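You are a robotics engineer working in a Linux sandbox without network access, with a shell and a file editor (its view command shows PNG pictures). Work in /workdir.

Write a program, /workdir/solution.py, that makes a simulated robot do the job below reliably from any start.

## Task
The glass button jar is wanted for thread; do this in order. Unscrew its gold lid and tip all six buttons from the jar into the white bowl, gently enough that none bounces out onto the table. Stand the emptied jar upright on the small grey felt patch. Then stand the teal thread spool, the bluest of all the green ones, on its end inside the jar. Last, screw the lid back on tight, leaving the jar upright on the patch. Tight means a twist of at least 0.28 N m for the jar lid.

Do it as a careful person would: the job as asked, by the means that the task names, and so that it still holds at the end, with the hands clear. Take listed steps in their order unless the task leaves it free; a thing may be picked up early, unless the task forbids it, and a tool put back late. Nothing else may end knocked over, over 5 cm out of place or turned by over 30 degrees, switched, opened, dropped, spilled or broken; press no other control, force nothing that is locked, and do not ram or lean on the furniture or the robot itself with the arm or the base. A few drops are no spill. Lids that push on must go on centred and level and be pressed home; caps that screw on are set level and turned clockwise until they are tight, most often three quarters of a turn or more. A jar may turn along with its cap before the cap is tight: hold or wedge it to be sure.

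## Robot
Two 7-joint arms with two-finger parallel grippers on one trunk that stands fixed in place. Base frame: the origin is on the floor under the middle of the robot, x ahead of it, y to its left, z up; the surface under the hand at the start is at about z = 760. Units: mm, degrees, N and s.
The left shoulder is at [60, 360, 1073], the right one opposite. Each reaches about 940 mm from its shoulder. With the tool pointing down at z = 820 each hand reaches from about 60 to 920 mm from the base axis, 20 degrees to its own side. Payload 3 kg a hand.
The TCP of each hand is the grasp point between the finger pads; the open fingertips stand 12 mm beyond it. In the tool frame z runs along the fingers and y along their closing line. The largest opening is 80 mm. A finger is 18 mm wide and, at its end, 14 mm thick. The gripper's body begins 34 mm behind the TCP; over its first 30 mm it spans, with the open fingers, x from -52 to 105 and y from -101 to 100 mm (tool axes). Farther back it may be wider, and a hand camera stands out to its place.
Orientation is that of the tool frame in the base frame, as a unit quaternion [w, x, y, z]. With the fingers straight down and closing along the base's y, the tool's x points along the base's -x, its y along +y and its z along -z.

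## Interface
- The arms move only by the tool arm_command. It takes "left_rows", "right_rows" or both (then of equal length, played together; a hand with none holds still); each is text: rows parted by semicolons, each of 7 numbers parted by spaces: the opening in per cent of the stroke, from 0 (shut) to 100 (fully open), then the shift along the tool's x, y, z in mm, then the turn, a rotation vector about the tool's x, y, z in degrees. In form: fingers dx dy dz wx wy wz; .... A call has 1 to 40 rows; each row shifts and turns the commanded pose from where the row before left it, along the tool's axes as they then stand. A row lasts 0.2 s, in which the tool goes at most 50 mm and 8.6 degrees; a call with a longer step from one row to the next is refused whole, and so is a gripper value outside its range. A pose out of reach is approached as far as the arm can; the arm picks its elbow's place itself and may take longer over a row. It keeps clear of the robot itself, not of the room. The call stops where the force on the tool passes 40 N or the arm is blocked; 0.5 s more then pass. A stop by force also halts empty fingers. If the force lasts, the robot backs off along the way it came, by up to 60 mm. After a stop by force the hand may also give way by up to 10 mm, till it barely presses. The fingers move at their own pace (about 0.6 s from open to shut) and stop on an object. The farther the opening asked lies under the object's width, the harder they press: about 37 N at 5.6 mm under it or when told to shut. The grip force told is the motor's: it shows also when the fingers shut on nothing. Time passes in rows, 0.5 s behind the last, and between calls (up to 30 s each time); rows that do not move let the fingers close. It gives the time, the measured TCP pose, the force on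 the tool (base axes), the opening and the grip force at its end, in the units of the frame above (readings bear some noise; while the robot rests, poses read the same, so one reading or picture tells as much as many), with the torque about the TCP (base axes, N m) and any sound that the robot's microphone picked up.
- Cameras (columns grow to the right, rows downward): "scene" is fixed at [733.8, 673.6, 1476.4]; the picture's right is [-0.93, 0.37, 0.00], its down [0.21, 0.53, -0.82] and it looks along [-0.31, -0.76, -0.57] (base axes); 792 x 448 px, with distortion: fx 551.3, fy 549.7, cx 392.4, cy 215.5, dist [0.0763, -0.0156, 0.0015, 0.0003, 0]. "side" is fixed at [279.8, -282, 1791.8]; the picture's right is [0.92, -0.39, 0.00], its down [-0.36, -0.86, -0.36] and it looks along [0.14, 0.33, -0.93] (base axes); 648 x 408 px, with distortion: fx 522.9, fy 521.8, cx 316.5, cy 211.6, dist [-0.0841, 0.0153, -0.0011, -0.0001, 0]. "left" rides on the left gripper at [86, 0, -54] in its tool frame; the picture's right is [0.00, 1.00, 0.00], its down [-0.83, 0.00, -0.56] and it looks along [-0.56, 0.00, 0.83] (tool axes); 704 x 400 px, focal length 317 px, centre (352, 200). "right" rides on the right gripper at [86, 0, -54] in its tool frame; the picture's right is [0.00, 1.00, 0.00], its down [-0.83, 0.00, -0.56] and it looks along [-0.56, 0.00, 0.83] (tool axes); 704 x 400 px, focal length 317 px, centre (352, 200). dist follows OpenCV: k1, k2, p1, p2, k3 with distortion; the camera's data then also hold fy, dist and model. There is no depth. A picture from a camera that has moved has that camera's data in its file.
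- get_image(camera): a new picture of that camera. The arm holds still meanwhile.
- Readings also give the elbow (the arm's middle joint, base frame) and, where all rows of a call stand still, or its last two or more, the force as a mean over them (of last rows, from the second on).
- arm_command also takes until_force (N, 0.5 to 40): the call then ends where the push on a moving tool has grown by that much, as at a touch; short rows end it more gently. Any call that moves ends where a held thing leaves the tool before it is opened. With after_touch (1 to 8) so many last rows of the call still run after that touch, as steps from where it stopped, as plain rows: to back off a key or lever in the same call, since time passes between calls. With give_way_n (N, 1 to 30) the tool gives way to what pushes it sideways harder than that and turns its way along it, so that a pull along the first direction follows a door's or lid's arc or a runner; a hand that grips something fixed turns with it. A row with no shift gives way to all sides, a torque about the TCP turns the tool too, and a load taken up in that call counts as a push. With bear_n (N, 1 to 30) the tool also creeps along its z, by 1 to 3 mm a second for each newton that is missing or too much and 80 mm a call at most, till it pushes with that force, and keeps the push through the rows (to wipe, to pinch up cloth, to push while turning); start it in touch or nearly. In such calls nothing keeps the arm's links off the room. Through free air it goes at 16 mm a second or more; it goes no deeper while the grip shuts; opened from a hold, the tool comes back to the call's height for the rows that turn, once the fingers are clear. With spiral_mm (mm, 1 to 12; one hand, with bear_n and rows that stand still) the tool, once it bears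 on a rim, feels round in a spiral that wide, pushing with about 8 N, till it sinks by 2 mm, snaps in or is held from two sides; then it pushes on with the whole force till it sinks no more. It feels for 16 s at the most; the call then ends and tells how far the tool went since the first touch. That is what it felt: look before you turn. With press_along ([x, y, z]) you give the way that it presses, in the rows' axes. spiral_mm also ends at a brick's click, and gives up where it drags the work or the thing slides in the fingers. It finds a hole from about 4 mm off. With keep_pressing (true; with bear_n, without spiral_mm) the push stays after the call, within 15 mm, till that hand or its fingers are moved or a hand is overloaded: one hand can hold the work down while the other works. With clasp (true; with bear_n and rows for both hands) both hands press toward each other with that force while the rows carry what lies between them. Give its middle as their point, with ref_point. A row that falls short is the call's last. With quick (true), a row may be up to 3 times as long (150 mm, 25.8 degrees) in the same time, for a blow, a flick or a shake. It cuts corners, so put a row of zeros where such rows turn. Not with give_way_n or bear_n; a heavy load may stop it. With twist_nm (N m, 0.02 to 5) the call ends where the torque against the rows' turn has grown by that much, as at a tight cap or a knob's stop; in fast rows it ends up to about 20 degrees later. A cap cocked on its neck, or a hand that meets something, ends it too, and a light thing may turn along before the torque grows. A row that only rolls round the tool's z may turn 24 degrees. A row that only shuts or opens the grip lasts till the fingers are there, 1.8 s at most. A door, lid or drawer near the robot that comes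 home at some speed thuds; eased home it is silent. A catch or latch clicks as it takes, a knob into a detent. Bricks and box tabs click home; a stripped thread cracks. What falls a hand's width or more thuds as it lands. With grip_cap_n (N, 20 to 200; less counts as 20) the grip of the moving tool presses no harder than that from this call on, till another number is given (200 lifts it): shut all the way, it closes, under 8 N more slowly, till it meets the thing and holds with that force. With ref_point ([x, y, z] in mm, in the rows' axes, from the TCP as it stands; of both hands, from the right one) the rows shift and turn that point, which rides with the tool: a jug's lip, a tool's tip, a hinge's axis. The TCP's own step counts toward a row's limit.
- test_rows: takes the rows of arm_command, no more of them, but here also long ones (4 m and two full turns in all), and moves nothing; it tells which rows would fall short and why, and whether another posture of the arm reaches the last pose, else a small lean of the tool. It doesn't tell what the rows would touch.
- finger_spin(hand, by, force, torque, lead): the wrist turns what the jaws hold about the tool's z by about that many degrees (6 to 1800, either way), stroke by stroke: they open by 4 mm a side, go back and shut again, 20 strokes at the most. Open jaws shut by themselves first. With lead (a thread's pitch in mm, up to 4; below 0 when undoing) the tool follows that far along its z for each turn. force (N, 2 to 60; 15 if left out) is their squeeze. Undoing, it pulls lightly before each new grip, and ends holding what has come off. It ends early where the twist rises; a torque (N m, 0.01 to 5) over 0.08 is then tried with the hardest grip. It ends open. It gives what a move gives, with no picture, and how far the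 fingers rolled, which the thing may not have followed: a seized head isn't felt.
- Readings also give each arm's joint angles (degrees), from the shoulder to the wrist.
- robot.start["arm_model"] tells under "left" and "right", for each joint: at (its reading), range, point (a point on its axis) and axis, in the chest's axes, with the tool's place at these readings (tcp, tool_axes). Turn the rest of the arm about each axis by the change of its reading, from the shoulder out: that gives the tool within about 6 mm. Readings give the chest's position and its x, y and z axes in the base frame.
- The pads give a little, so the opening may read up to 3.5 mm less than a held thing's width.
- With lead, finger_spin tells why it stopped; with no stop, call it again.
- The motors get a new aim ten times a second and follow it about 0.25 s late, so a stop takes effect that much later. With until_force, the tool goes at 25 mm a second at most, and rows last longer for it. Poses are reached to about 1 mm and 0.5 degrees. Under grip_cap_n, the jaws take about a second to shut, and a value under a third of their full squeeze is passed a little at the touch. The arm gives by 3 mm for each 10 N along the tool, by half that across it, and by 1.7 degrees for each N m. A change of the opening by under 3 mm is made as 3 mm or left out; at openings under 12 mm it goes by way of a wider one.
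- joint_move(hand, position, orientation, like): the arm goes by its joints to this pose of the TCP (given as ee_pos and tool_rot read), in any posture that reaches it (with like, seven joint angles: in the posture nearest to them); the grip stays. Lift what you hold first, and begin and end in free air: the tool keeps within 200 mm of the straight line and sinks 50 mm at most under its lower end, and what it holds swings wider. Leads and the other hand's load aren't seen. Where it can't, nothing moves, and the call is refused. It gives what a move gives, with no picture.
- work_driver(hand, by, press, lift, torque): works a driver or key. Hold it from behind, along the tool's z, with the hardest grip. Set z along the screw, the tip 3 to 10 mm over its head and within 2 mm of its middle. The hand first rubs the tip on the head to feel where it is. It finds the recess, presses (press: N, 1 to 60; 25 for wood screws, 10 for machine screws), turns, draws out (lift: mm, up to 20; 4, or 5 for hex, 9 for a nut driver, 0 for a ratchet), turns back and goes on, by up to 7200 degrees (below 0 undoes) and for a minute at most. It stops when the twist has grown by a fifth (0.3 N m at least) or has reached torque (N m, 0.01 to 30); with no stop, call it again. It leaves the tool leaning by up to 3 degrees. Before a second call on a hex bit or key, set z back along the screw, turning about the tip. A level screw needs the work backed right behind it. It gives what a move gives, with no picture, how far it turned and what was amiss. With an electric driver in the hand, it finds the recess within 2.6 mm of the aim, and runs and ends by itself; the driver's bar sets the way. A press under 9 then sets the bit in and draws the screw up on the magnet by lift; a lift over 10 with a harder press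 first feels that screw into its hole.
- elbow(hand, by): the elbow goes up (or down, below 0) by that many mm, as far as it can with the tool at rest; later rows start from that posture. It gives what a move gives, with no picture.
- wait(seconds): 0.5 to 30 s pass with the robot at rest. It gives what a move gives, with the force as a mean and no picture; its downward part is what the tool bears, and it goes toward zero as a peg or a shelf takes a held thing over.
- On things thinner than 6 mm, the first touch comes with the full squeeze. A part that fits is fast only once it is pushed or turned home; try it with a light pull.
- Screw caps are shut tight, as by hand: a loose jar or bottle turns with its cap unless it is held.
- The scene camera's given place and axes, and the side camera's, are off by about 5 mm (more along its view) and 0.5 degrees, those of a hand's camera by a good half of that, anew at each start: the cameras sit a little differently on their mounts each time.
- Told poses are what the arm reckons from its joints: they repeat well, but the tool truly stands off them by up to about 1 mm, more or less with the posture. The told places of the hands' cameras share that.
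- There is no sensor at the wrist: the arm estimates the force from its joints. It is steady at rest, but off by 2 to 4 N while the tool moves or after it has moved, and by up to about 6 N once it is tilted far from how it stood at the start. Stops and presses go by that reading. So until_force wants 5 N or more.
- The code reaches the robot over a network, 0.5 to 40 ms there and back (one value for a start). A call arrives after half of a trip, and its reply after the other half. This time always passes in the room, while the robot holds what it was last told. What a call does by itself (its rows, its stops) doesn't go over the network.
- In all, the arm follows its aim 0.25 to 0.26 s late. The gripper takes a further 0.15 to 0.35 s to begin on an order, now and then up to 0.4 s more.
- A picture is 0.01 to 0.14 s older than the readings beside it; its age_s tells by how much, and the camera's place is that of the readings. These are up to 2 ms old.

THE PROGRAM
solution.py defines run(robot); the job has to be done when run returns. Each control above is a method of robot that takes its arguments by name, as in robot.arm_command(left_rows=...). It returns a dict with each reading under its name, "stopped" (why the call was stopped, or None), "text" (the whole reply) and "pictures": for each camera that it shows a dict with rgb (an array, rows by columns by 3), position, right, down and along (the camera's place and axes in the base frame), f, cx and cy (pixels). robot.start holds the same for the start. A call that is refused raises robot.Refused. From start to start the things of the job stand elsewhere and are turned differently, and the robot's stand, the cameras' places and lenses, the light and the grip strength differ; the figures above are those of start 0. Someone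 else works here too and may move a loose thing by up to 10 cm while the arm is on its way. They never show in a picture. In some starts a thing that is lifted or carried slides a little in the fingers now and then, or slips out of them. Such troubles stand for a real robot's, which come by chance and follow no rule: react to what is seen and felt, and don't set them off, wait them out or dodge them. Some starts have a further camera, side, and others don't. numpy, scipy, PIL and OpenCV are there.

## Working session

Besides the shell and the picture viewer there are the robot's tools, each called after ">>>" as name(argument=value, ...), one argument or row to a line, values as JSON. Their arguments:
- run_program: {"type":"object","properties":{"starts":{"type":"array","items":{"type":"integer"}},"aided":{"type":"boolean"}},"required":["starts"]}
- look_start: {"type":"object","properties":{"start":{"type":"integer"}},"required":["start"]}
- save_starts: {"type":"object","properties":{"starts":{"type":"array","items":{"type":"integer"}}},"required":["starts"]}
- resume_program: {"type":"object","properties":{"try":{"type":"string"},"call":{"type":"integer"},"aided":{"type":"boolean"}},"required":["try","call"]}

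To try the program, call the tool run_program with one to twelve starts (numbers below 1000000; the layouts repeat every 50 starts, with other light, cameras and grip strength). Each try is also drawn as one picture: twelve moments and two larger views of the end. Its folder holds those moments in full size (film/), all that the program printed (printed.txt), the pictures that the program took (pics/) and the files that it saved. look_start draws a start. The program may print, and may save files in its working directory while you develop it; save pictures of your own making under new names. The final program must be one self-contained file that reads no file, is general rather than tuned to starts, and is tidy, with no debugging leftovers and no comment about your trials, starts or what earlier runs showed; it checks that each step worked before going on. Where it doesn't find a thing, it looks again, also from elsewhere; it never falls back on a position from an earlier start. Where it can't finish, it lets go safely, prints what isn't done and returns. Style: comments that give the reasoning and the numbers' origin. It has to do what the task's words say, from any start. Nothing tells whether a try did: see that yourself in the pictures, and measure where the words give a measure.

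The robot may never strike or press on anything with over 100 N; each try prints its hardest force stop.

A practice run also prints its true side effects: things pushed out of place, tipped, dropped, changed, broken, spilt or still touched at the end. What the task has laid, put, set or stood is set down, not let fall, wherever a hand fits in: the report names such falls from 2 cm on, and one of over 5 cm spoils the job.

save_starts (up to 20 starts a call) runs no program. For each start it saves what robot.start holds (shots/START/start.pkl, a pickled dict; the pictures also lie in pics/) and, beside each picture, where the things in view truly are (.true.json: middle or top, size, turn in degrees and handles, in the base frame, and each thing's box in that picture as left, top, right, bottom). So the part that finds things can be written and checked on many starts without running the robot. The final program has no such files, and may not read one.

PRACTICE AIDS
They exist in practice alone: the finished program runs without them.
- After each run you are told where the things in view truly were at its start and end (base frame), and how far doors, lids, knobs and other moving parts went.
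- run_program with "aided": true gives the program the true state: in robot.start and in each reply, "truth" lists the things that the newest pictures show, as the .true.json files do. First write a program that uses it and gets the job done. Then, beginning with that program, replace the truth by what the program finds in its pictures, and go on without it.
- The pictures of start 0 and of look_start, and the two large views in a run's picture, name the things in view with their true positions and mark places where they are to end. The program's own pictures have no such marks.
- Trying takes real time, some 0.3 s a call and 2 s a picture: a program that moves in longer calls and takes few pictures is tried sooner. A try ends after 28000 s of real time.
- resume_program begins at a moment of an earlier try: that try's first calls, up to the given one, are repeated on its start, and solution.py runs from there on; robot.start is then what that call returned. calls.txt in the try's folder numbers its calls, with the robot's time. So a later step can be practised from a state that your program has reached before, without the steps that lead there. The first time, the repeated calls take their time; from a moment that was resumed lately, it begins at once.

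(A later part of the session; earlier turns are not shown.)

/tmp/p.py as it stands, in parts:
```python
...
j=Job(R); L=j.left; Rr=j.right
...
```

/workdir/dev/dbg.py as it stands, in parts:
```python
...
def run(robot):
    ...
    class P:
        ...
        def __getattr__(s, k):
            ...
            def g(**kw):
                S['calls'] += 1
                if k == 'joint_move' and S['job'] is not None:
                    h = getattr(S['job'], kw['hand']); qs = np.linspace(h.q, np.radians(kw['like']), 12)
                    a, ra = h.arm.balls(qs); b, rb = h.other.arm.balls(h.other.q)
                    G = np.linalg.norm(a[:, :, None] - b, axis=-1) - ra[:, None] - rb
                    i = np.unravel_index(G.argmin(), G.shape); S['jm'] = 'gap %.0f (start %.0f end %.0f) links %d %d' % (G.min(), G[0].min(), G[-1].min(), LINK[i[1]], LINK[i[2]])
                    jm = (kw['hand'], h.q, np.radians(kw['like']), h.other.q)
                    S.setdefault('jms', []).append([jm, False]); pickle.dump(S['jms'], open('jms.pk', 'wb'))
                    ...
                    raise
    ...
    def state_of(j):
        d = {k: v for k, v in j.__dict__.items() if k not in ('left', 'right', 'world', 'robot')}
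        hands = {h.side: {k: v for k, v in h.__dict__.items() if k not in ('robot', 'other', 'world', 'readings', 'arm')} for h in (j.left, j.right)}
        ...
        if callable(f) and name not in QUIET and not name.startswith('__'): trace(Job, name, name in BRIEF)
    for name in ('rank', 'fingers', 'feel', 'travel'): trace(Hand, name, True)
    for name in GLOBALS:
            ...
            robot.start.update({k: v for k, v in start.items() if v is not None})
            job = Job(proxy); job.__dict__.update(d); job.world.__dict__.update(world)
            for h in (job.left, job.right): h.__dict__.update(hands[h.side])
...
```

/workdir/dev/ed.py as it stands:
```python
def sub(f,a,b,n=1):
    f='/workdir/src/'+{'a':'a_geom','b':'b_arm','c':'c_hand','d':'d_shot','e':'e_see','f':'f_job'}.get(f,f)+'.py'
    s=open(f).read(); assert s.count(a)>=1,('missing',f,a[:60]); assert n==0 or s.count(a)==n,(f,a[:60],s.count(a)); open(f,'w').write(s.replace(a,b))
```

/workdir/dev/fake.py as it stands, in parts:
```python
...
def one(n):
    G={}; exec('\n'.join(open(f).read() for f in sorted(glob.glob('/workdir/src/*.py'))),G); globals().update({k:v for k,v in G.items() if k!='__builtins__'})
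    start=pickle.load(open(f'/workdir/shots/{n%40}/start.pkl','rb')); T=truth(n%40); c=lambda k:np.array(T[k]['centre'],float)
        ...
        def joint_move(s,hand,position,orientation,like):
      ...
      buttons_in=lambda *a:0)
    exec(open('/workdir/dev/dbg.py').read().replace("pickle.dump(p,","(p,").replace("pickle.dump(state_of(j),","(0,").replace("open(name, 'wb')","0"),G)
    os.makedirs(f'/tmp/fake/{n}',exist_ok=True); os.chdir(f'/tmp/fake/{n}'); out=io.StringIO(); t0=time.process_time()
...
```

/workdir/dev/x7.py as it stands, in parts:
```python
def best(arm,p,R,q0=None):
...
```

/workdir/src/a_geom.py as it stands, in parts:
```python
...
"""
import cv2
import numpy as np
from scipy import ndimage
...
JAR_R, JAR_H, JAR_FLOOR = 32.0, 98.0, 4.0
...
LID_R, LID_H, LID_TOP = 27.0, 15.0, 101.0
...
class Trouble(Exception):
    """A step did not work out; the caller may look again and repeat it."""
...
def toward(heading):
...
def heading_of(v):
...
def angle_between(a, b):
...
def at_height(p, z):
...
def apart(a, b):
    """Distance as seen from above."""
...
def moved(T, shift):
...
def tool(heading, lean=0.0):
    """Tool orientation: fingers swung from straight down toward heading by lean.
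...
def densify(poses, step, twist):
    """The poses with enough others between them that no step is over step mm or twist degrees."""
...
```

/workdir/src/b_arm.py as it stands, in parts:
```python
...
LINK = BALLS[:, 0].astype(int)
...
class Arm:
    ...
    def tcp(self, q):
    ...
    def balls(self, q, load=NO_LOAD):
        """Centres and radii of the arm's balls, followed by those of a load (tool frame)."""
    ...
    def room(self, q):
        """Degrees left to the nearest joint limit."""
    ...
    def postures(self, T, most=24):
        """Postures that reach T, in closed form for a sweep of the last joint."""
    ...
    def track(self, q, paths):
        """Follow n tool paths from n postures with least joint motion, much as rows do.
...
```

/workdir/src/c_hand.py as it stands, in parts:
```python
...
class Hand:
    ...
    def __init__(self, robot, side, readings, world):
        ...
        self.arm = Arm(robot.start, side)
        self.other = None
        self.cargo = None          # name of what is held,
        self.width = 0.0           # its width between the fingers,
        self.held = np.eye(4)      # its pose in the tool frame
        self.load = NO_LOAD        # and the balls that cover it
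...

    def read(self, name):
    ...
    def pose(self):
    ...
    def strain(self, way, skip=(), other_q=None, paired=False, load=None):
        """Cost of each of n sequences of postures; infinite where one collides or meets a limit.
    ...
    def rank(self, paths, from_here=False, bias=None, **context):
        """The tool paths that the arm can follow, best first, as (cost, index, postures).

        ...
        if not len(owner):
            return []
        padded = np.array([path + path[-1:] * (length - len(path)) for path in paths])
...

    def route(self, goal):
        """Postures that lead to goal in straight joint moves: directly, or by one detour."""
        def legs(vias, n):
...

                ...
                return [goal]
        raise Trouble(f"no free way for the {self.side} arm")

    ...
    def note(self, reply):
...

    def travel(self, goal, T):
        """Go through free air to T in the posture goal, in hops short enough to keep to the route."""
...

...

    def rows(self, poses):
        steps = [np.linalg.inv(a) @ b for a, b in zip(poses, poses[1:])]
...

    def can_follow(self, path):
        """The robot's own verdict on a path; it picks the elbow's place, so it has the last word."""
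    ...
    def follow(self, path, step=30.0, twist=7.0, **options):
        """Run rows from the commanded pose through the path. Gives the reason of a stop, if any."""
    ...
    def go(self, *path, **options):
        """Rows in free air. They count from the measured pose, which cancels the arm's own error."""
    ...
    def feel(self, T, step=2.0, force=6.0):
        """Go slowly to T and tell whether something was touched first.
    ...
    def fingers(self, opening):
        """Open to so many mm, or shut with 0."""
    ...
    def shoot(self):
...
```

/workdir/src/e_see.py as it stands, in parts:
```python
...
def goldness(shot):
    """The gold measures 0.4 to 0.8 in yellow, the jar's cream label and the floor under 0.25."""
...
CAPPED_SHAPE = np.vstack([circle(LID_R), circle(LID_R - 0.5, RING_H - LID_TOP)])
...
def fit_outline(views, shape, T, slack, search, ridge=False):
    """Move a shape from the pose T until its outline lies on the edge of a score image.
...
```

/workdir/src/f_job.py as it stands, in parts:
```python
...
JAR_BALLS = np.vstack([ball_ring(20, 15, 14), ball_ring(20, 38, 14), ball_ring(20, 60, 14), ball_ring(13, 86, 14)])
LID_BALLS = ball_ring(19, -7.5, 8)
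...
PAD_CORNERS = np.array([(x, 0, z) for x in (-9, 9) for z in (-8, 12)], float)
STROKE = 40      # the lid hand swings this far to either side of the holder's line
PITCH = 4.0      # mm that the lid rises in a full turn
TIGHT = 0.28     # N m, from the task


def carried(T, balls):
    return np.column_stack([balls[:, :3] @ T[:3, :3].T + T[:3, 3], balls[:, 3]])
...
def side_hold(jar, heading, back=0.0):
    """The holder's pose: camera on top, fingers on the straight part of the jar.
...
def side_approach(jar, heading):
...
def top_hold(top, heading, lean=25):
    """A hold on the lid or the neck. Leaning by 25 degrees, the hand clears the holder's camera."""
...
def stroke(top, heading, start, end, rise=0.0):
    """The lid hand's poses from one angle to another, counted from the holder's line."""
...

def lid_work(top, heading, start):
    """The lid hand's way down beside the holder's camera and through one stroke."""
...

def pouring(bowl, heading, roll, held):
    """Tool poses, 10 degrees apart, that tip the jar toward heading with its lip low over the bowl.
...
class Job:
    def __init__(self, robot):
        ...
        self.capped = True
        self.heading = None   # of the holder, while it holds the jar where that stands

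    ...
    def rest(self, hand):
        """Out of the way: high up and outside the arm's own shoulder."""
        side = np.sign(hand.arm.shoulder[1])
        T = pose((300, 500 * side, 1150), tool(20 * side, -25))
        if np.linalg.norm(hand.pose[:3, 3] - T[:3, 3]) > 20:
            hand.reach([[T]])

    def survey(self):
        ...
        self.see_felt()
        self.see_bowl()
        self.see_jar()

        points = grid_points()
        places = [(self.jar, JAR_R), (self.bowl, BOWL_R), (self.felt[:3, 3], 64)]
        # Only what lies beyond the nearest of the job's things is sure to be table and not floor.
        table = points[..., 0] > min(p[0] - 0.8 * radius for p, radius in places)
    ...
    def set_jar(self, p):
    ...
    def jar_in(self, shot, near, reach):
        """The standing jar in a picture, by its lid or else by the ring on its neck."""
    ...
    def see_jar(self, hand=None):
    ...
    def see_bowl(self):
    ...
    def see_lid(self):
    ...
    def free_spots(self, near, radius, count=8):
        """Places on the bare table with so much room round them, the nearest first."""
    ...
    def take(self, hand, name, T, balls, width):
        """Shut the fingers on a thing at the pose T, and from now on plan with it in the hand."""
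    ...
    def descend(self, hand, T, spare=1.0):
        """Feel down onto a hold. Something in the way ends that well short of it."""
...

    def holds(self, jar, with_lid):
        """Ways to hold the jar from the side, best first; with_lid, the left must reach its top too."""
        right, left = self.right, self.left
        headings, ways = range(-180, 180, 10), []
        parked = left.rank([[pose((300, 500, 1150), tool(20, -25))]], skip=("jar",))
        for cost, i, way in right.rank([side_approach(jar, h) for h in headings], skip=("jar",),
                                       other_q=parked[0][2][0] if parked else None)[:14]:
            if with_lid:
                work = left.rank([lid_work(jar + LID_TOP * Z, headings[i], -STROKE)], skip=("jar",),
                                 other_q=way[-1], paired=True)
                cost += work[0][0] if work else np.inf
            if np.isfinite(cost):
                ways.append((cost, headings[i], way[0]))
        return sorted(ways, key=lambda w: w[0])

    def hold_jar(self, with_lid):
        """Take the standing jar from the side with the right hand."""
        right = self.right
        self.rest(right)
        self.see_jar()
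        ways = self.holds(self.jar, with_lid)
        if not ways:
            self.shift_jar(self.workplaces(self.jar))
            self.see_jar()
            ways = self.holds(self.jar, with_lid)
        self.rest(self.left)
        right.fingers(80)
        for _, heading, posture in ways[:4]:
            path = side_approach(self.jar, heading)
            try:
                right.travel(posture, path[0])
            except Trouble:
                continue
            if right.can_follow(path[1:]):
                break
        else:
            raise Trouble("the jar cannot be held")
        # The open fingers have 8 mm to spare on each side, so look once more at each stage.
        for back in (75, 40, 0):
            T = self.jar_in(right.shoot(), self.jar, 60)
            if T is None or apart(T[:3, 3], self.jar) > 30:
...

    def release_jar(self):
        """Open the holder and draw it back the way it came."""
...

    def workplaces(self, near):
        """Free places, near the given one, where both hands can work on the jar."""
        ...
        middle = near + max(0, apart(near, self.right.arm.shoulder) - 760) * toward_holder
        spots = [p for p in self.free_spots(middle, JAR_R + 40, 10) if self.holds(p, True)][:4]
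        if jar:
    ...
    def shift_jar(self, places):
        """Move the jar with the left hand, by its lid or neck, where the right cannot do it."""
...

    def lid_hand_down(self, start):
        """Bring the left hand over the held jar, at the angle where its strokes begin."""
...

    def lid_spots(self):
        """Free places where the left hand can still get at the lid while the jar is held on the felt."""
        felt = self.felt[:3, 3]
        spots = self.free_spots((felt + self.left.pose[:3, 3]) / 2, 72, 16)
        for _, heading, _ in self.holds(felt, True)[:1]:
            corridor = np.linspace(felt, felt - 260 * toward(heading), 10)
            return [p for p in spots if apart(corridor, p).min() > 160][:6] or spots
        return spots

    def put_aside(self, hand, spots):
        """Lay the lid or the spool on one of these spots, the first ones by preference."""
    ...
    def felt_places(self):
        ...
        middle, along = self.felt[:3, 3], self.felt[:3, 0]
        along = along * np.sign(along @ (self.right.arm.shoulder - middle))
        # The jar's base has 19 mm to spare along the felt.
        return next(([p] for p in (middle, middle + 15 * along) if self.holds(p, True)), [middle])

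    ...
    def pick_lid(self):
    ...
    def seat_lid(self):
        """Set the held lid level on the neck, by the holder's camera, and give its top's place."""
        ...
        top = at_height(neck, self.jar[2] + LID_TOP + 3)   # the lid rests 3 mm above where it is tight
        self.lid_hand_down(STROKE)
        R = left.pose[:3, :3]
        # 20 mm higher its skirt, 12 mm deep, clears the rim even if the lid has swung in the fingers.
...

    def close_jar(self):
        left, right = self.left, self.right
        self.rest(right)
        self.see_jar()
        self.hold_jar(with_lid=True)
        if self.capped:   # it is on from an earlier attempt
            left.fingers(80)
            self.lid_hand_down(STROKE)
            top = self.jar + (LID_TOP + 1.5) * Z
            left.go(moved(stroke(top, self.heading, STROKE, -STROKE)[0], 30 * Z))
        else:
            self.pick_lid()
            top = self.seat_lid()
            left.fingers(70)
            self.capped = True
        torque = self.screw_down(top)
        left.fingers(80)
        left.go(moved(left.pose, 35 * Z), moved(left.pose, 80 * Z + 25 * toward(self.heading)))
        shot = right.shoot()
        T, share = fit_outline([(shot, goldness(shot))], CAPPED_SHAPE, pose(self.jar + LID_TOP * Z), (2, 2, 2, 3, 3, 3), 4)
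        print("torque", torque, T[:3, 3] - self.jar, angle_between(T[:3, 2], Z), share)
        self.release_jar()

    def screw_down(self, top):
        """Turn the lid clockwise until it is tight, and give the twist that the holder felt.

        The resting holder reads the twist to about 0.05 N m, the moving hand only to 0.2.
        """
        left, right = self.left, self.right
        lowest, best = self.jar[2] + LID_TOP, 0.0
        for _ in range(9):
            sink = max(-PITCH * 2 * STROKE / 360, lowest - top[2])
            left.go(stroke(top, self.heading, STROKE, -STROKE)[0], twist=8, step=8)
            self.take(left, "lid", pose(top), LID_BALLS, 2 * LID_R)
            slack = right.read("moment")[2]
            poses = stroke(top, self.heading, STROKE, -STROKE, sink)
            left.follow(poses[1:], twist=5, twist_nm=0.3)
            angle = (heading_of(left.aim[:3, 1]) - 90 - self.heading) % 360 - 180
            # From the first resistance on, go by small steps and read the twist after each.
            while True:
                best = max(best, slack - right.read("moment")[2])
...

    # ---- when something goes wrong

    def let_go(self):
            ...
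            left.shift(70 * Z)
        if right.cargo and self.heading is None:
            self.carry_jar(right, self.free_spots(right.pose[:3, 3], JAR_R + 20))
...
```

```bash
cd /workdir && head -7 /tmp/p.py > /tmp/h.py; cat /tmp/h.py - > /tmp/p.py <<'E'
print(np.degrees(L.arm.low),np.degrees(L.arm.high))
for p in ([300,340,763.],[275,300,763.],[335,450,763.]):
  p=np.array(p)
  for c,h,q in j.holds(p,False)[:9:2]:
    way=Rr.rank([side_approach(p,h)])[0][2]
    path=densify(lid_work(p+101*Z,h,-40),45,12); Q=L.arm.postures(path[0])
    if not len(Q): print(p,h,'no posture'); continue
    w,miss=L.arm.track(Q,np.repeat(np.array([path]),len(Q),0)); room=L.arm.room(w).min(1)
    i=(room-miss).argmax(); cs,rs=L.arm.balls(w[i]); o,ro=Rr.arm.balls(way[-1]); G=(np.linalg.norm(cs[:,:,None]-o,axis=-1)-rs[:,None]-ro).min(0); G[np.ix_(LINK==7,LINK==7)]=999
    k=np.unravel_index(G.argmin(),G.shape)
    print(p,h,'n',len(Q),'room %.0f miss %.0f'%(room[i],miss[i]),np.degrees(w[i][[0,-1]]).round().astype(int).tolist(),'gap %.0f'%G.min(),LINK[k[0]],LINK[k[1]],L.strain(w[i][None],other_q=way[-1],paired=True))
E
python3 /tmp/p.py
```

```text
[-164.  -99. -164.   25. -164.  -33. -209.] [164.  99. 164. 174. 164. 179. 119.]
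[300. 340. 763.] 110 n 10 room 0 miss 386 [[-60, -55, 49, 170, 52, 86, -164], [34, -84, 66, 174, 91, 45, -37]] gap -30 7 5 [inf]
[300. 340. 763.] 120 n 2 room 0 miss 574 [[-76, -81, 62, 171, 67, 110, -167], [111, -99, 94, 174, 38, 78, 36]] gap -61 7 6 [inf]
[300. 340. 763.] 140 no posture
[300. 340. 763.] 90 n 19 room 0 miss 167 [[-67, -55, 58, 165, 50, 89, -182], [-33, -64, 69, 174, 102, 65, -107]] gap -14 7 6 [inf]
[300. 340. 763.] 60 n 17 room 0 miss 48 [[-66, -53, 64, 159, 43, 87, -203], [-60, -56, 71, 174, 87, 77, -145]] gap -16 4 4 [inf]
[275. 300. 763.] 150 no posture
[275. 300. 763.] 160 no posture
[275. 300. 763.] 140 no posture
[275. 300. 763.] 120 no posture
[275. 300. 763.] 60 n 18 room 0 miss 127 [[-60, -66, 66, 162, 50, 97, -203], [-38, -72, 75, 174, 97, 86, -130]] gap -44 4 5 [inf]
[335. 450. 763.] 110 n 19 room 0 miss 14 [[-66, -26, 35, 159, 31, 69, -164], [-56, -23, 45, 174, 89, 32, -124]] gap 90 7 6 [inf]
[335. 450. 763.] 120 n 20 room 0 miss 16 [[-49, -26, 17, 162, 28, 64, -152], [-36, -18, 28, 174, 95, 20, -119]] gap 89 7 5 [inf]
[335. 450. 763.] 80 n 16 room 5 miss 0 [[-97, -48, 71, 151, 43, 85, -203], [-94, -51, 77, 169, 85, 74, -148]] gap 57 0 7 [4.9]
```

```bash
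cd /workdir && cat /tmp/h.py - > /tmp/p.py <<'E'
def lw(top,heading,a,b):
    poses = stroke(top, heading, a, b)
    return [moved(poses[0], 80 * Z + 25 * toward(heading)), moved(poses[0], 35 * Z), *poses[::3], poses[-1]]
W=[(-40,40),(-50,10),(-50,-10),(-10,50)]
print('y   ',*['%12d'%y for y in range(520,200,-40)])
for x in range(360,199,-30):
    o=[]
    for y in range(520,200,-40):
        p=np.array([x,y,763.]); best=[99]*4
        for c,h,q in j.holds(p,False):
            way=Rr.rank([side_approach(p,h)])[0][2]
            for cc,i,_ in L.rank([lw(p+101*Z,h,*w) for w in W],other_q=way[-1],paired=True): best[i]=min(best[i],c+cc)
        o.append(''.join('%3s'%('%.0f'%b if b<99 else '-') for b in best))
    print(x,'|'.join(['']+o))
E
python3 /tmp/p.py
```

```text
y             520          480          440          400          360          320          280          240
360 |  -  -  -  -|  5  4  3  5|  6  5  4  7|  6  5  4  6|  6  5  4  6|  5  4  3  5|  5  4  3  5|  4  3  3  4
330 |  -  -  -  -|  7  5  4 10| 11  6  5  -| 11  7  5  -|  -  9  6  -|  -  6  5  -|  7  5  4  -|  5  4  3  6
300 |  9  8  7 11|  -  6  5  -|  -  8  6  -|  -  -  8  -|  - 13 10  -|  -  9  7  -|  -  7  6  -|  -  6  5  -
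270 |  -  7  6  -|  - 11  7  -|  -  - 11  -|  -  -  -  -|  -  -  -  -|  -  -  -  -|  -  - 10  -|  - 10  7  -
240 |  -  -  8  -|  -  -  -  -|  -  -  -  -|  -  -  -  -|  -  -  -  -|  -  -  -  -|  -  -  -  -|  -  -  -  -
210 |  -  -  -  -|  -  -  -  -|  -  -  -  -|  -  -  -  -|  -  -  -  -|  -  -  -  -|  -  -  -  -|  -  -  -  -
```

```bash
cd /workdir && python3 - <<'E'
exec(open('dev/ed.py').read())
s=open('src/f_job.py').read()
def between(a,b,new):
    global s
    i=s.index(a); j=s.index(b,i); s=s[:i]+new+s[j:]
between('STROKE = 40','PITCH','''# Angles, from the holder's line, between which the lid hand can swing without meeting the holder's
# camera. The shorter strokes are for places close to the left shoulder.
STROKES = ((-40, 40), (-50, 10), (-50, -10))
''')
between('def lid_work(','def pouring','''def lid_work(top, heading, start, end):
    """The lid hand's way down beside the holder's camera and through one stroke."""
    poses = stroke(top, heading, start, end)
    return [moved(poses[0], 80 * Z + 25 * toward(heading)), moved(poses[0], 35 * Z), *poses[::3], poses[-1]]


''')
between('    def holds(self, jar, with_lid):','    def release_jar','''    def holds(self, jar, with_lid):
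        """Ways to hold the jar from the side, best first; with_lid, the left must reach its top too."""
        right, left = self.right, self.left
        headings, holds = range(-180, 180, 10), []
        parked = left.rank([[left.rest_pose]], skip=("jar",))
        for cost, i, way in right.rank([side_approach(jar, h) for h in headings], skip=("jar",),
                                       other_q=parked[0][2][0] if parked else None)[:14]:
            work = [(0, 0, None)]
            if with_lid:
                work = left.rank([lid_work(jar + LID_TOP * Z, headings[i], *ends) for ends in STROKES],
                                 bias=(0, 2.5, 4.5), skip=("jar",), other_q=way[-1], paired=True)
            holds += [Hold(cost + more, headings[i], way, STROKES[k]) for more, k, _ in work[:1]]
        return sorted(holds, key=lambda hold: hold.cost)

    def plan_hold(self, with_lid):
        """Look at the jar and give the ways to hold it. If there are none, it is moved first."""
        self.rest(self.right)
        self.see_jar()
        if not self.holds(self.jar, with_lid):
            self.shift_jar(self.workplaces(self.jar))
            self.see_jar()
        return self.holds(self.jar, with_lid)

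    def hold_jar(self, holds):
        """Take the standing jar from the side with the right hand."""
        right = self.right
        right.fingers(80)
        for hold in holds[:4]:
            path = side_approach(self.jar, hold.heading)
            if right.try_travel(hold.postures[0], path[0]) and right.can_follow(path[1:]):
                break
        else:
            raise Trouble("the jar cannot be held")
        # The open fingers have 8 mm to spare on each side, so look once more at each stage.
        for back in (75, 40, 0):
            T = self.jar_in(right.shoot(), self.jar, 60)
            if T is None or apart(T[:3, 3], self.jar) > 30:
                raise Trouble("the jar is no longer where it was")
            self.set_jar(T[:3, 3])
            if back:
                right.go(side_hold(self.jar, hold.heading, back), step=15)
        self.hold = hold
        self.descend(right, side_hold(self.jar, hold.heading))
        self.take(right, "jar", pose(self.jar), JAR_BALLS, 2 * JAR_R)
        self.jar = at_height((right.pose @ right.held)[:3, 3], self.jar[2])

''')
between('    def lid_hand_down(','    def lid_spots','''    def lid_hand_over(self, hold, closing):
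        """Bring the left hand over the jar, at the angle where its strokes begin."""
        path = lid_work(self.jar + LID_TOP * Z, hold.heading, *sorted(hold.ends, reverse=closing))
        self.left.reach([path], skip=("jar",), other_q=hold.postures[-1], paired=True)

    def open_jar(self):
        left = self.left
        holds = self.plan_hold(with_lid=True)
        if not self.capped:   # the lid came off in an earlier attempt
            return self.see_lid()
        self.rest(left)
        self.hold_jar(holds)
        heading, (start, end) = self.hold.heading, self.hold.ends
        left.fingers(80)
        self.lid_hand_over(self.hold, closing=False)
        seen = self.jar_in(left.shoot(), self.jar, 20)
        if seen is None or not self.capped:
            raise Trouble("the lid was lost from sight")
        top = at_height(seen[:3, 3], self.jar[2] + LID_TOP)
        first = stroke(top, heading, start, end)[0]
        left.go(moved(first, 30 * Z))
        self.descend(left, first, 3)
        rise = PITCH * (end - start) / 360
        for turned in range(end - start, 900, end - start):
            self.take(left, "lid", pose(top), LID_BALLS, 2 * LID_R)
            poses = stroke(top, heading, start, end, rise)
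            if left.follow(poses[1:], twist=5):
                raise Trouble("the lid would not turn")
            # The thread is a little over three quarters of a turn long: from there on, try a light pull.
            top = top + rise * (turned < 360) * Z
            if turned > 300:
                if not left.feel(moved(poses[-1], 14 * Z), step=1.5, force=7):
                    break
                left.follow(poses[-1:], step=2)
            left.fingers(70)
            left.go(*stroke(top, heading, end, start), twist=8)
        else:
            raise Trouble("the lid does not come off")
        self.capped = False
        left.go(moved(left.pose, 20 * Z), moved(left.pose, 30 * Z + 45 * toward(heading)), step=15)
        self.put_aside(left, self.lid_spots())

''')
between('    def lid_spots','    def put_aside','''    def lid_spots(self):
        """Free places for the lid; last come those in the way of the hand that brings the jar to the felt."""
        felt = self.felt[:3, 3]
        spots = self.free_spots((felt + self.left.pose[:3, 3]) / 2, 72, 20)
        for hold in self.holds(felt, True)[:1]:
            corridor = np.linspace(felt, felt - 260 * toward(hold.heading), 10)
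            spots.sort(key=lambda p: apart(corridor, p).min() < 150)
        return spots

''')
between('    def close_jar(self):','    # ---- when something','''    def close_jar(self):
        left, right = self.left, self.right
        holds = self.plan_hold(with_lid=True)
        if not self.capped:   # otherwise it is on from an earlier attempt
            self.pick_lid()
        for hold in holds[:1]:
            self.lid_hand_over(hold, closing=True)
        self.hold_jar(holds)
        self.lid_hand_over(self.hold, closing=True)
        if self.capped:
            top = self.jar + (LID_TOP + 1.5) * Z
            left.fingers(80)
            left.go(moved(stroke(top, self.hold.heading, *self.hold.ends)[-1], 30 * Z))
        else:
            top = self.seat_lid()
            left.fingers(70)
            self.capped = True
        torque = self.screw_down(top)
        left.fingers(80)
        left.go(moved(left.pose, 35 * Z), moved(left.pose, 80 * Z + 25 * toward(self.hold.heading)))
        shot = right.shoot()
        T, share = fit_outline([(shot, goldness(shot))], CAPPED_SHAPE, pose(self.jar + LID_TOP * Z), (2, 2, 2, 3, 3, 3), 4)
        print("torque", torque, T[:3, 3] - self.jar, angle_between(T[:3, 2], Z), share)
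        self.release_jar()

    def screw_down(self, top):
        """Turn the lid clockwise until it is tight, and give the twist that the holder felt.

        The resting holder reads the twist to about 0.05 N m, the moving hand only to 0.2.
        """
        left, right = self.left, self.right
        heading, (end, start) = self.hold.heading, self.hold.ends
        lowest, best = self.jar[2] + LID_TOP, 0.0
        for _ in range(720 // (start - end)):
            sink = max(PITCH * (end - start) / 360, lowest - top[2])
            poses = stroke(top, heading, start, end, sink)
            left.go(poses[0], twist=8, step=8)
            self.take(left, "lid", pose(top), LID_BALLS, 2 * LID_R)
            slack = right.read("moment")[2]
            left.follow(poses[1:], twist=5, twist_nm=0.3)
            angle = (heading_of(left.aim[:3, 1]) - 90 - heading) % 360 - 180
            # From the first resistance on, go by small steps and read the twist after each.
            while True:
                best = max(best, slack - right.read("moment")[2])
                if best > 2 * TIGHT or angle < end + 1:
                    break
                angle -= 2 if best > 0.2 else 8
                left.follow([top_hold(top + sink * Z, heading + 180 + angle)])
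            if best > 2 * TIGHT:
                break
            top = top + sink * Z
            left.fingers(70)
            left.go(*stroke(top, heading, angle, start), twist=8)
        return best

''')
open('src/f_job.py','w').write(s)
sub('f','''        self.lid_hand_down(STROKE)
        R = left''','''        R = left''')
sub('f','''        self.heading = None   # of the holder, while it holds the jar where that stands''','''        self.hold = None   # how the right hand holds the jar, as long as that stands''')
sub('f','self.heading = None','self.hold = None',0)
sub('f','self.heading is None','self.hold is None')
sub('f','''            self.see_bowl()
            self.hold_jar(with_lid=False)
        self.rest(self.left)
''','''            self.see_bowl()
            holds = self.plan_hold(with_lid=False)
            self.rest(self.left)
            self.hold_jar(holds)
        self.rest(self.left)
''')
sub('f','''        side = np.sign(hand.arm.shoulder[1])
        T = pose((300, 500 * side, 1150), tool(20 * side, -25))
        if np.linalg.norm(hand.pose[:3, 3] - T[:3, 3]) > 20:
            hand.reach([[T]])
''','''        if np.linalg.norm(hand.pose[:3, 3] - hand.rest_pose[:3, 3]) > 20:
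            hand.reach([[hand.rest_pose]])
''')
sub('f','''        """Out of the way: high up and outside the arm's own shoulder."""
''','')
sub('c','''        self.other = None
''','''        self.other = None
        out = np.sign(self.arm.shoulder[1])   # out of the way is high up and outside the shoulder
        self.rest_pose = pose((300, 500 * out, 1150), tool(20 * out, -25))
''')
sub('f','''def carried(T''','''Hold = namedtuple("Hold", "cost heading postures ends")


def carried(T''')
sub('f','''from the task


Hold''','''from the task
Hold''')
sub('a','import cv2\n','from collections import namedtuple\n\nimport cv2\n')
sub('f','''        along = along * np.sign(along @ (self.right.arm.shoulder - middle))
''','')
sub('f','''(middle, middle + 15 * along) if''','''(middle, middle + 14 * along, middle - 14 * along) if''')
s=open('src/c_hand.py').read()
between('    def travel(self','    def rows(','''    def try_travel(self, goal, T):
        """Go through free air to T in the posture goal, in hops short enough to keep to the route.

        Tells whether the arm got there.
        """
        hops = []
        for via in self.route(goal):
            last = hops[-1] if hops else self.q
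            hops += list(np.linspace(last, via, int(np.degrees(abs(via - last).max()) / 50) + 2)[1:])
        arrived = False
        for q in hops:
            stop = T if q is hops[-1] else self.arm.tcp(q)
            try:
                stopped = self.note(self.robot.joint_move(
                    hand=self.side, position=stop[:3, 3].tolist(), like=np.degrees(q).tolist(),
                    orientation=np.roll(Rotation.from_matrix(stop[:3, :3]).as_quat(), 1).tolist()))
            except self.robot.Refused:
                continue
            self.aim, arrived = self.pose, q is hops[-1]
            if stopped:
                raise Trouble(f"the {self.side} arm was stopped: {stopped}")
        return arrived

    def reach(self, paths, **context):
        """Go to the start of the best of these tool paths, and tell which one it is."""
        for _, index, way in self.rank(paths, **context)[:6]:
            if self.try_travel(way[0], paths[index][0]):
                return index
        raise Trouble(f"the {self.side} arm cannot get there")

''')
s=s.replace('''        raise Trouble(f"no free way for the {self.side} arm")''','''        return []''').replace('directly, or by one detour."""','directly, by one detour, or none."""')
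open('src/c_hand.py','w').write(s)
E
sed -i "s/'feel', 'travel')/'feel', 'try_travel')/" dev/dbg.py; sed -i 's/\\.travel/_travel/' lg; timeout 570 python3 dev/fake.py $(seq 0 39) | grep -v "felt \[ *-\?0\. *-\?0\.\].*| Done"
```

```text
32: t 424 cpu 7 calls 301 felt [ 0. -0.] tilt 150 fall 56 turn 320 | While screwing the lid on: the left arm cannot get there / Not done: screwing the lid on, leaving the jar on the felt
38: t 398 cpu 5 calls 291 felt [-14.  -0.] tilt 150 fall 57 turn 10 | Done.
```

```bash
cd /workdir && ./fl 32 | sed -n '/close_jar/,/let_go/p' | grep -v "rank (" | head -40 | tail -32; ./mk d
```

```text
 199 273.7 <holds -> ([4]) 
 199 273.7 holds [278. 319. 763.] True
 199 273.7 right.rank [36] -> [10] 
 199 273.7 <holds -> ([4]) 
 199 273.7 <plan_hold -> ([4]) 
 199 273.7 pick_lid 
 199 273.7 see_lid 
 199 273.7 left.rank [60] -> [58] 
 200 275.5 left.try_travel [0.5 0.3 0.1 2.2 0. 1.1 0.1] T[417.2 73. 877.1] z[-38 22 -90] -> True 
 201 275.5 <see_lid [370. 100. 775.] 
 202 276.2 left.fingers 80 opening 80.0 
 202 276.2 left.rank [12] -> [12] 
 206 284.7 left.try_travel [0.5 0.2 0.2 2.4 0. 1. -3.] T[370.7 99.5 855.8] z[-37 21 -91] -> True 
 208 285.6 descend left T[370.7 99.5 775.8] z[-37 21 -91] 3
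 209 287.5 left.feel T[370.7 99.5 775.8] z[-37 21 -91] -> False T[370.7 99.5 775.8] z[-37 21 -91] 
 209 287.5 take left lid T[370. 100. 775.]  54
 210 288.2 left.fingers 0 opening 53.0 
 211 289.7 lid_hand_over [4]
 211 289.7 !! lid_hand_over the left arm cannot get there
 211 289.7 !! close_jar the left arm cannot get there
 211 289.7 let_go 
 223 309.7 close_jar 
 223 309.7 plan_hold 
 223 309.7 see_jar 
 223 309.7 left.rank [60] -> [26] 
 224 311.8 left.try_travel [-0.1 0.2 0.1 2.3 0.1 1.6 0.1] T[366.1 319.3 904.9] z[-83 0 -55] -> True 
 225 311.8 <see_jar [278. 319. 763.] 
 225 311.8 holds [278. 319. 763.] True
 225 311.8 right.rank [36] -> [10] 
 225 311.8 <holds -> ([4]) 
 225 311.8 holds [278. 319. 763.] True
 225 311.8 right.rank [36] -> [10] 
1930 solution.py
```

>>> run_program(
  starts=[5],
  aided=true,
)

```text
start 5: the program ran to its end; ended at 176 s after 111 calls; force stops 0; side effects: button jar is still touched; picture: runs/021_start5/film.png
truly, at the start (base frame, mm): button jar middle [519.0, -11.0, 809.0], turned 168.0 degrees; damping bowl middle [385.0, -235.0, 786.0], turned 14.0 degrees; button middle [505.0, -8.0, 766.0], turned 168.0 degrees; button middle [523.0, -24.0, 766.0], turned -152.0 degrees; button middle [528.0, -1.0, 766.0], turned -112.0 degrees; button middle [510.0, -21.0, 769.0], turned -72.0 degrees; button middle [533.0, -14.0, 769.0], turned -32.0 degrees; button middle [515.0, 2.0, 769.0], turned 8.0 degrees; felt patch middle [338.0, 270.0, 761.0], turned 176.0 degrees; thread spool middle [758.0, 89.0, 778.0], turned 31.0 degrees; snap press lever middle [762.0, -260.0, 1070.0], turned to -0.0 degrees (shut 0.0, open 32.0); press ram middle [822.0, -260.0, 922.0], slid to -0.0 (shut 0.0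, open 39.0); jar lid middle [519.0, -11.0, 854.0], turned 168.0 degrees; sticky tape roll middle [692.0, -333.0, 805.0], turned -8.0 degrees; snap fastener middle [691.0, -193.0, 766.0], turned -90.0 degrees; snap fastener middle [698.0, -151.0, 766.0], turned -90.0 degrees
truly, at the end (base frame, mm): button jar middle [521.0, -15.0, 811.0], turned 177.0 degrees; damping bowl middle [385.0, -235.0, 786.0], turned 14.0 degrees; button middle [503.0, -15.0, 769.0], turned 177.0 degrees; button middle [524.0, -28.0, 767.0], turned -143.0 degrees; button middle [526.0, -4.0, 767.0], turned -103.0 degrees; button middle [510.0, -27.0, 772.0], turned -63.0 degrees; button middle [532.0, -16.0, 770.0], turned -23.0 degrees; button middle [512.0, -3.0, 772.0], turned 17.0 degrees; felt patch middle [338.0, 270.0, 761.0], turned 176.0 degrees; thread spool middle [758.0, 89.0, 778.0], turned 31.0 degrees; jar lid middle [452.0, 133.0, 767.0], turned 146.0 degrees; taped bottle green thread spool middle [609.0, 66.0, 777.0], turned 34.0 degrees; leaf green thread spool middle [640.0, 19.0, 777.0], turned 33.0 degrees; taped bottle green thread spool middle [636.0, 86.0, 777.0], turned 34.0 degrees; forest green thread spool middle [601.0, 144.0, 775.0], turned 33.0 degrees; moss green thread spool middle [568.0, 228.0, 775.0], turned 34.0 degrees
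truly, parts that move: snap press lever turns from 0 (shut) to 32 (open) degrees: -0 at the start, -0 to -0 on the way, -0 at the end; press ram slides from 0 (shut) to 39 (open) mm: -0 at the start, -0 to -0 on the way, -0 at the end; stitch length dial turns from -60 (shut) to 60 (open) degrees: -20 at the start, -20 to -20 on the way, -20 at the end; handwheel turns from 0 (shut) to 360 (open) degrees: -0 at the start, -0 to -0 on the way, -0 at the end; bobbin winder shaft turns from 0 (shut) to 360 (open) degrees: 0 at the start, 0 to 0 on the way, 0 at the end; lint roller drum turns from 0 (shut) to 360 (open) degrees: 0 at the start, 0 to 0 on the way, 0 at the end; stitch pattern dial turns from -60 (shut) to 60 (open) degrees: -60 at the start, -60 to -60 on the way, -60 at the end
Traceback (most recent call last):
  File "solution.py", line 1912, in run
    else: _real_run(proxy)
          ~~~~~~~~~^^^^^^^
  File "solution.py", line 1785, in run
    step()
    ~~~~^^
  File "solution.py", line 1864, in g
    try: pickle.dump(state_of(j), open('state_%d_%s.st' % (S['calls'], name), 'wb'))
         ~~~~~~~~~~~^^^^^^^^^^^^^^^^^^^^^^^^^^^^^^^^^^^^^^^^^^^^^^^^^^^^^^^^^^^^^^^^
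_pickle.PicklingError: Can't pickle <class '<run_path>.Hold'>: import of module '<run_path>' failed
```

```bash
cd /workdir && python3 - <<'E'
exec(open('dev/ed.py').read())
sub('f','''STROKES = ((-40, 40), (-50, 10), (-50, -10))
''','''OPENING = ((-40, 40), (-50, 10), (-50, -10))
CLOSING = tuple(ends[::-1] for ends in OPENING)
''')
sub('f','''    def holds(self, jar, with_lid):
        """Ways to hold the jar from the side, best first; with_lid, the left must reach its top too."""''','''    def holds(self, jar, strokes):
        """Ways to hold the jar from the side, best first, that leave room for one of the strokes."""''')
sub('f','''            work = [(0, 0, None)]
            if with_lid:
                work = left.rank([lid_work(jar + LID_TOP * Z, headings[i], *ends) for ends in STROKES],
                                 bias=(0, 2.5, 4.5), skip=("jar",), other_q=way[-1], paired=True)
            holds += [Hold(cost + more, headings[i], way, STROKES[k]) for more, k, _ in work[:1]]
''','''            work = left.rank([lid_work(jar + LID_TOP * Z, headings[i], *ends) for ends in strokes],
                             bias=(0, 2.5, 4.5), skip=("jar",), other_q=way[-1], paired=True)
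            holds += [Hold(cost + more, headings[i], way, strokes[k]) for more, k, _ in work[:1]]
            if not strokes:
                holds.append(Hold(cost, headings[i], way, None))
''')
sub('f','''    def plan_hold(self, with_lid):''','''    def plan_hold(self, strokes):''')
sub('f','''        if not self.holds(self.jar, with_lid):
            self.shift_jar(self.workplaces(self.jar))
            self.see_jar()
        return self.holds(self.jar, with_lid)''','''        if not self.holds(self.jar, strokes):
            self.shift_jar(self.workplaces(self.jar, strokes))
            self.see_jar()
        return self.holds(self.jar, strokes)''')
sub('f','def workplaces(self, near):','def workplaces(self, near, strokes=()):')
sub('f','if self.holds(p, True)][:4]','if self.holds(p, strokes)][:4]')
sub('f','self.holds(felt, True)','self.holds(felt, CLOSING)')
sub('f','if self.holds(p, True)), [middle])','if self.holds(p, CLOSING)), [middle])')
sub('f','''    def lid_hand_over(self, hold, closing):''','''    def lid_hand_over(self, hold):''')
sub('f','*sorted(hold.ends, reverse=closing))','*hold.ends)')
sub('f',', closing=True)',')',0)
sub('f',', closing=False)',')',0)
sub('f','''        holds = self.plan_hold(with_lid=True)
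        if not self.capped:   # the lid''','''        holds = self.plan_hold(OPENING)
        if not self.capped:   # the lid''')
sub('f','self.plan_hold(with_lid=True)','self.plan_hold(CLOSING)')
sub('f','self.plan_hold(with_lid=False)','self.plan_hold(())')
sub('f','heading, (end, start) = self.hold.heading','heading, (start, end) = self.hold.heading')
sub('f','*self.hold.ends)[-1], 30 * Z))','*self.hold.ends)[0], 30 * Z))')
sub('f','''            if turned > 300:
                if not left.feel(moved(poses[-1], 14 * Z), step=1.5, force=7):
                    break
                left.follow(poses[-1:], step=2)
''','''            if turned > 340:
                if not left.feel(moved(poses[-1], 14 * Z), step=1.5, force=7):
                    break
                left.follow(poses[-1:], step=2)
                right.follow([holding])   # the stop has left it where the pull took it
''')
sub('f','''        left = self.left
        holds = self.plan_hold(OPENING)''','''        left, right = self.left, self.right
        holds = self.plan_hold(OPENING)''')
sub('f','''        heading, (start, end) = self.hold.heading, self.hold.ends
        left.fingers(80)''','''        heading, (start, end), holding = self.hold.heading, self.hold.ends, right.aim
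        left.fingers(80)''')
s=open('dev/dbg.py').read()
s=s.replace("d = {k: v for k, v in j.__dict__.items() if","d = {k: tuple(v) if isinstance(v, Hold) else v for k, v in j.__dict__.items() if").replace("job.world.__dict__.update(world)","job.world.__dict__.update(world); job.hold = job.hold and Hold(*job.hold)")
open('dev/dbg.py','w').write(s)
s=open('dev/fake.py').read()
s=s.replace('.replace("pickle.dump(state_of(j),","(0,")','')
s=s.replace("G={}; exec(","G={'__name__':'x'}; exec(").replace("if k!='__builtins__'","if k[:2]!='__'")
open('dev/fake.py','w').write(s)
E
timeout 570 python3 dev/fake.py 32 38 31 5; ./mk d
```

```text
32: t 406 cpu 6 calls 297 felt [-14.  -0.] tilt 150 fall 57 turn 10 | Done.
38: t 407 cpu 7 calls 295 felt [-14.  -0.] tilt 150 fall 57 turn 10 | Done.
31: t 466 cpu 14 calls 334 felt [-0.  0.] tilt 150 fall 55 turn 10 | Done.
5: t 387 cpu 7 calls 276 felt [-0. -0.] tilt 150 fall 56 turn 10 | Done.
1932 solution.py
```

>>> run_program(
  starts=[5],
  aided=true,
)

```text
start 5: the program ran to its end; ended at 456 s after 273 calls; force stops 0; side effects: none; picture: runs/022_start5/film.png
truly, at the start (base frame, mm): button jar middle [519.0, -11.0, 809.0], turned 168.0 degrees; damping bowl middle [385.0, -235.0, 786.0], turned 14.0 degrees; button middle [505.0, -8.0, 766.0], turned 168.0 degrees; button middle [523.0, -24.0, 766.0], turned -152.0 degrees; button middle [528.0, -1.0, 766.0], turned -112.0 degrees; button middle [510.0, -21.0, 769.0], turned -72.0 degrees; button middle [533.0, -14.0, 769.0], turned -32.0 degrees; button middle [515.0, 2.0, 769.0], turned 8.0 degrees; felt patch middle [338.0, 270.0, 761.0], turned 176.0 degrees; thread spool middle [758.0, 89.0, 778.0], turned 31.0 degrees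; snap press lever middle [762.0, -260.0, 1070.0], turned to -0.0 degrees (shut 0.0, open 32.0); press ram middle [822.0, -260.0, 922.0], slid to -0.0 (shut 0.0, open 39.0); jar lid middle [519.0, -11.0, 854.0], turned 168.0 degrees; sticky tape roll middle [692.0, -333.0, 805.0], turned -8.0 degrees; snap fastener middle [691.0, -193.0, 766.0], turned -90.0 degrees; snap fastener middle [698.0, -151.0, 766.0], turned -90.0 degrees
truly, at the end (base frame, mm): button jar middle [341.0, 266.0, 812.0], turned -164.0 degrees; damping bowl middle [385.0, -235.0, 786.0], turned 14.0 degrees; button middle [395.0, -219.0, 771.0], turned 71.0 degrees; button middle [377.0, -242.0, 771.0], turned 19.0 degrees; button middle [404.0, -239.0, 773.0], turned 109.0 degrees; button middle [399.0, -244.0, 769.0], turned -171.0 degrees; button middle [374.0, -220.0, 769.0], turned 180.0 degrees; button middle [393.0, -256.0, 773.0], turned 122.0 degrees; felt patch middle [338.0, 270.0, 761.0], turned 176.0 degrees; thread spool middle [758.0, 89.0, 778.0], turned 31.0 degrees; stitch length dial middle [644.0, 601.0, 978.0], turned to -20.0 degrees (shut -60.0, open 60.0); bobbin winder shaft middle [695.0, 590.0, 1039.0], turned to 0.0 degrees (shut 0.0, open 360.0); bobbin winder lever middle [687.0, 642.0, 1043.0], slid to 0.0 (shut 0.0, open 20.0); stitch pattern dial middle [644.0, 601.0, 895.0], turned to -60.0 degrees (shut -60.0, open 60.0); handwheel middle [705.0, 531.0, 975.0], turned to -0.0 degrees (shut 0.0, open 360.0)
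truly, parts that move: snap press lever turns from 0 (shut) to 32 (open) degrees: -0 at the start, -0 to -0 on the way, -0 at the end; press ram slides from 0 (shut) to 39 (open) mm: -0 at the start, -0 to -0 on the way, -0 at the end; stitch length dial turns from -60 (shut) to 60 (open) degrees: -20 at the start, -20 to -20 on the way, -20 at the end; handwheel turns from 0 (shut) to 360 (open) degrees: -0 at the start, -0 to -0 on the way, -0 at the end; bobbin winder shaft turns from 0 (shut) to 360 (open) degrees: 0 at the start, 0 to 0 on the way, 0 at the end; lint roller drum turns from 0 (shut) to 360 (open) degrees: 0 at the start, 0 to 0 on the way, 0 at the end; stitch pattern dial turns from -60 (shut) to 60 (open) degrees: -60 at the start, -60 to -60 on the way, -60 at the end; bobbin winder lever slides from 0 (shut) to 20 (open) mm: 0 at the start, 0 to 0 on the way, 0 at the end
While standing the jar on the felt: the felt was not found
While standing the jar on the felt: the felt was not found
While standing the jar on the felt: the felt was not found
While standing the jar on the felt: the felt was not found
Not done: standing the jar on the felt, standing the spool in the jar, screwing the lid on, leaving the jar on the felt
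```

```bash
cd /workdir && ./lg 022 100 150 "fingers" | cut -c1-140; python3 dev/pm.py /tmp/o.png 3 0.66 $(ls runs/022_start5/*.pkl | awk -F'[/_]' '$4>100' | head -12)
```

```text
 102 161.9 take left lid T[520.8 -13.5 864.6]  54
 105 169.1 STOP arm_command stopped in row 6 (left hand): the force on the tool changed by as much as was asked; the commanded pose now lies
 105 169.1 left.feel T[521.4 -13. 880.3] z[-32 -27 -91] -> True T[521.6 -12.3 868.7] z[-32 -26 -91] 
 109 176.8 take left lid T[520.8 -13.5 864.6]  54
 112 185.2 left.feel T[521.4 -13. 880.3] z[-32 -27 -91] -> False T[519.6 -16. 879.4] z[-32 -27 -91] 
 113 186.9 lid_spots 
 113 186.9 holds [339.2 267.4 763.] ((40,-40),(10,-50),(-10,-50))
 113 186.9 <holds -> [11] 
 113 186.9 <lid_spots -> [20] 
 113 186.9 put_aside left [20]
 115 191.2 set_down left T[450.6 126.5 774.8] z[-15 -39 -91]
 117 195.2 STOP arm_command stopped in row 12 (left hand): the force on the tool changed by as much as was asked; the commanded pose now lie
 117 195.2 left.feel T[450.6 126.5 759.8] z[-15 -39 -91] -> True T[450.6 126.4 775.3] z[-15 -39 -91] 
 119 197.6 pour 
 123 203.6 see_jar_in_hand 
 124 203.6 shot 124_see_jar_in_hand_right.pkl
 124 203.6 fit_outline T[517.2 -11.7 863.5]  [6] 10 -> (T[517.7 -12.4 866.5] z[-3 0 100],0.94) 
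 124 203.6 <see_jar_in_hand -> . 
 124 203.6 plan_pour 
 125 203.6 <plan_pour -> ((0,-75),[4]) 
 126 209.9 see_bowl_beside_jar 
 126 209.9 see_jar_in_hand 
 127 209.9 shot 127_see_jar_in_hand_right.pkl
 127 209.9 fit_outline T[262.6 -234.4 903.]  [6] 10 -> (T[264.1 -235.9 900.1] z[3 -2 100],0.97) 
 127 209.9 <see_jar_in_hand -> . 
 127 209.9 find_bowl [383.2 -234.9 760.] 110 -> (None,0.19) 
 127 209.9 see_bowl 
 129 212.9 REFUSED joint_move it found no way there; nothing moved gap 45 (start 243 end 45) links 5 5
 131 214.3 REFUSED joint_move it found no way there; nothing moved gap 41 (start 201 end 41) links 5 5
 132 214.3 REFUSED joint_move it found no way there; nothing moved gap 70 (start 201 end 70) links 6 5
 133 214.3 REFUSED joint_move it found no way there; nothing moved gap 41 (start 201 end 41) links 6 5
 134 214.3 REFUSED joint_move it found no way there; nothing moved gap 64 (start 201 end 64) links 5 5
 135 214.3 REFUSED joint_move it found no way there; nothing moved gap 40 (start 201 end 40) links 6 4
 136 214.3 REFUSED joint_move it found no way there; nothing moved gap 45 (start 201 end 45) links 6 4
 137 214.3 REFUSED joint_move it found no way there; nothing moved gap 54 (start 201 end 54) links 6 4
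 138 214.3 REFUSED joint_move it found no way there; nothing moved gap 62 (start 201 end 62) links 6 4
 140 216.3 shot 140_see_bowl_left.pkl
 140 216.3 find_bowl [383.2 -234.9 811.] 300 -> (T[383.7 -234.4 760.] ,0.53) 
 141 216.3 REFUSED joint_move it found no way there; nothing moved gap 70 (start 86 end 70) links 6 5
 143 217.9 shot 143_see_bowl_left.pkl
 143 217.9 find_bowl [383.7 -234.4 811.] 110 -> (T[385.2 -234.4 760.] ,0.60) 
 143 217.9 <see_bowl [385.2 -234.4 760.] err [0.2 0.6] 
 147 225.4 shot 147_pour_right.pkl
 149 227.7 shot 149_pour_right.pkl
```

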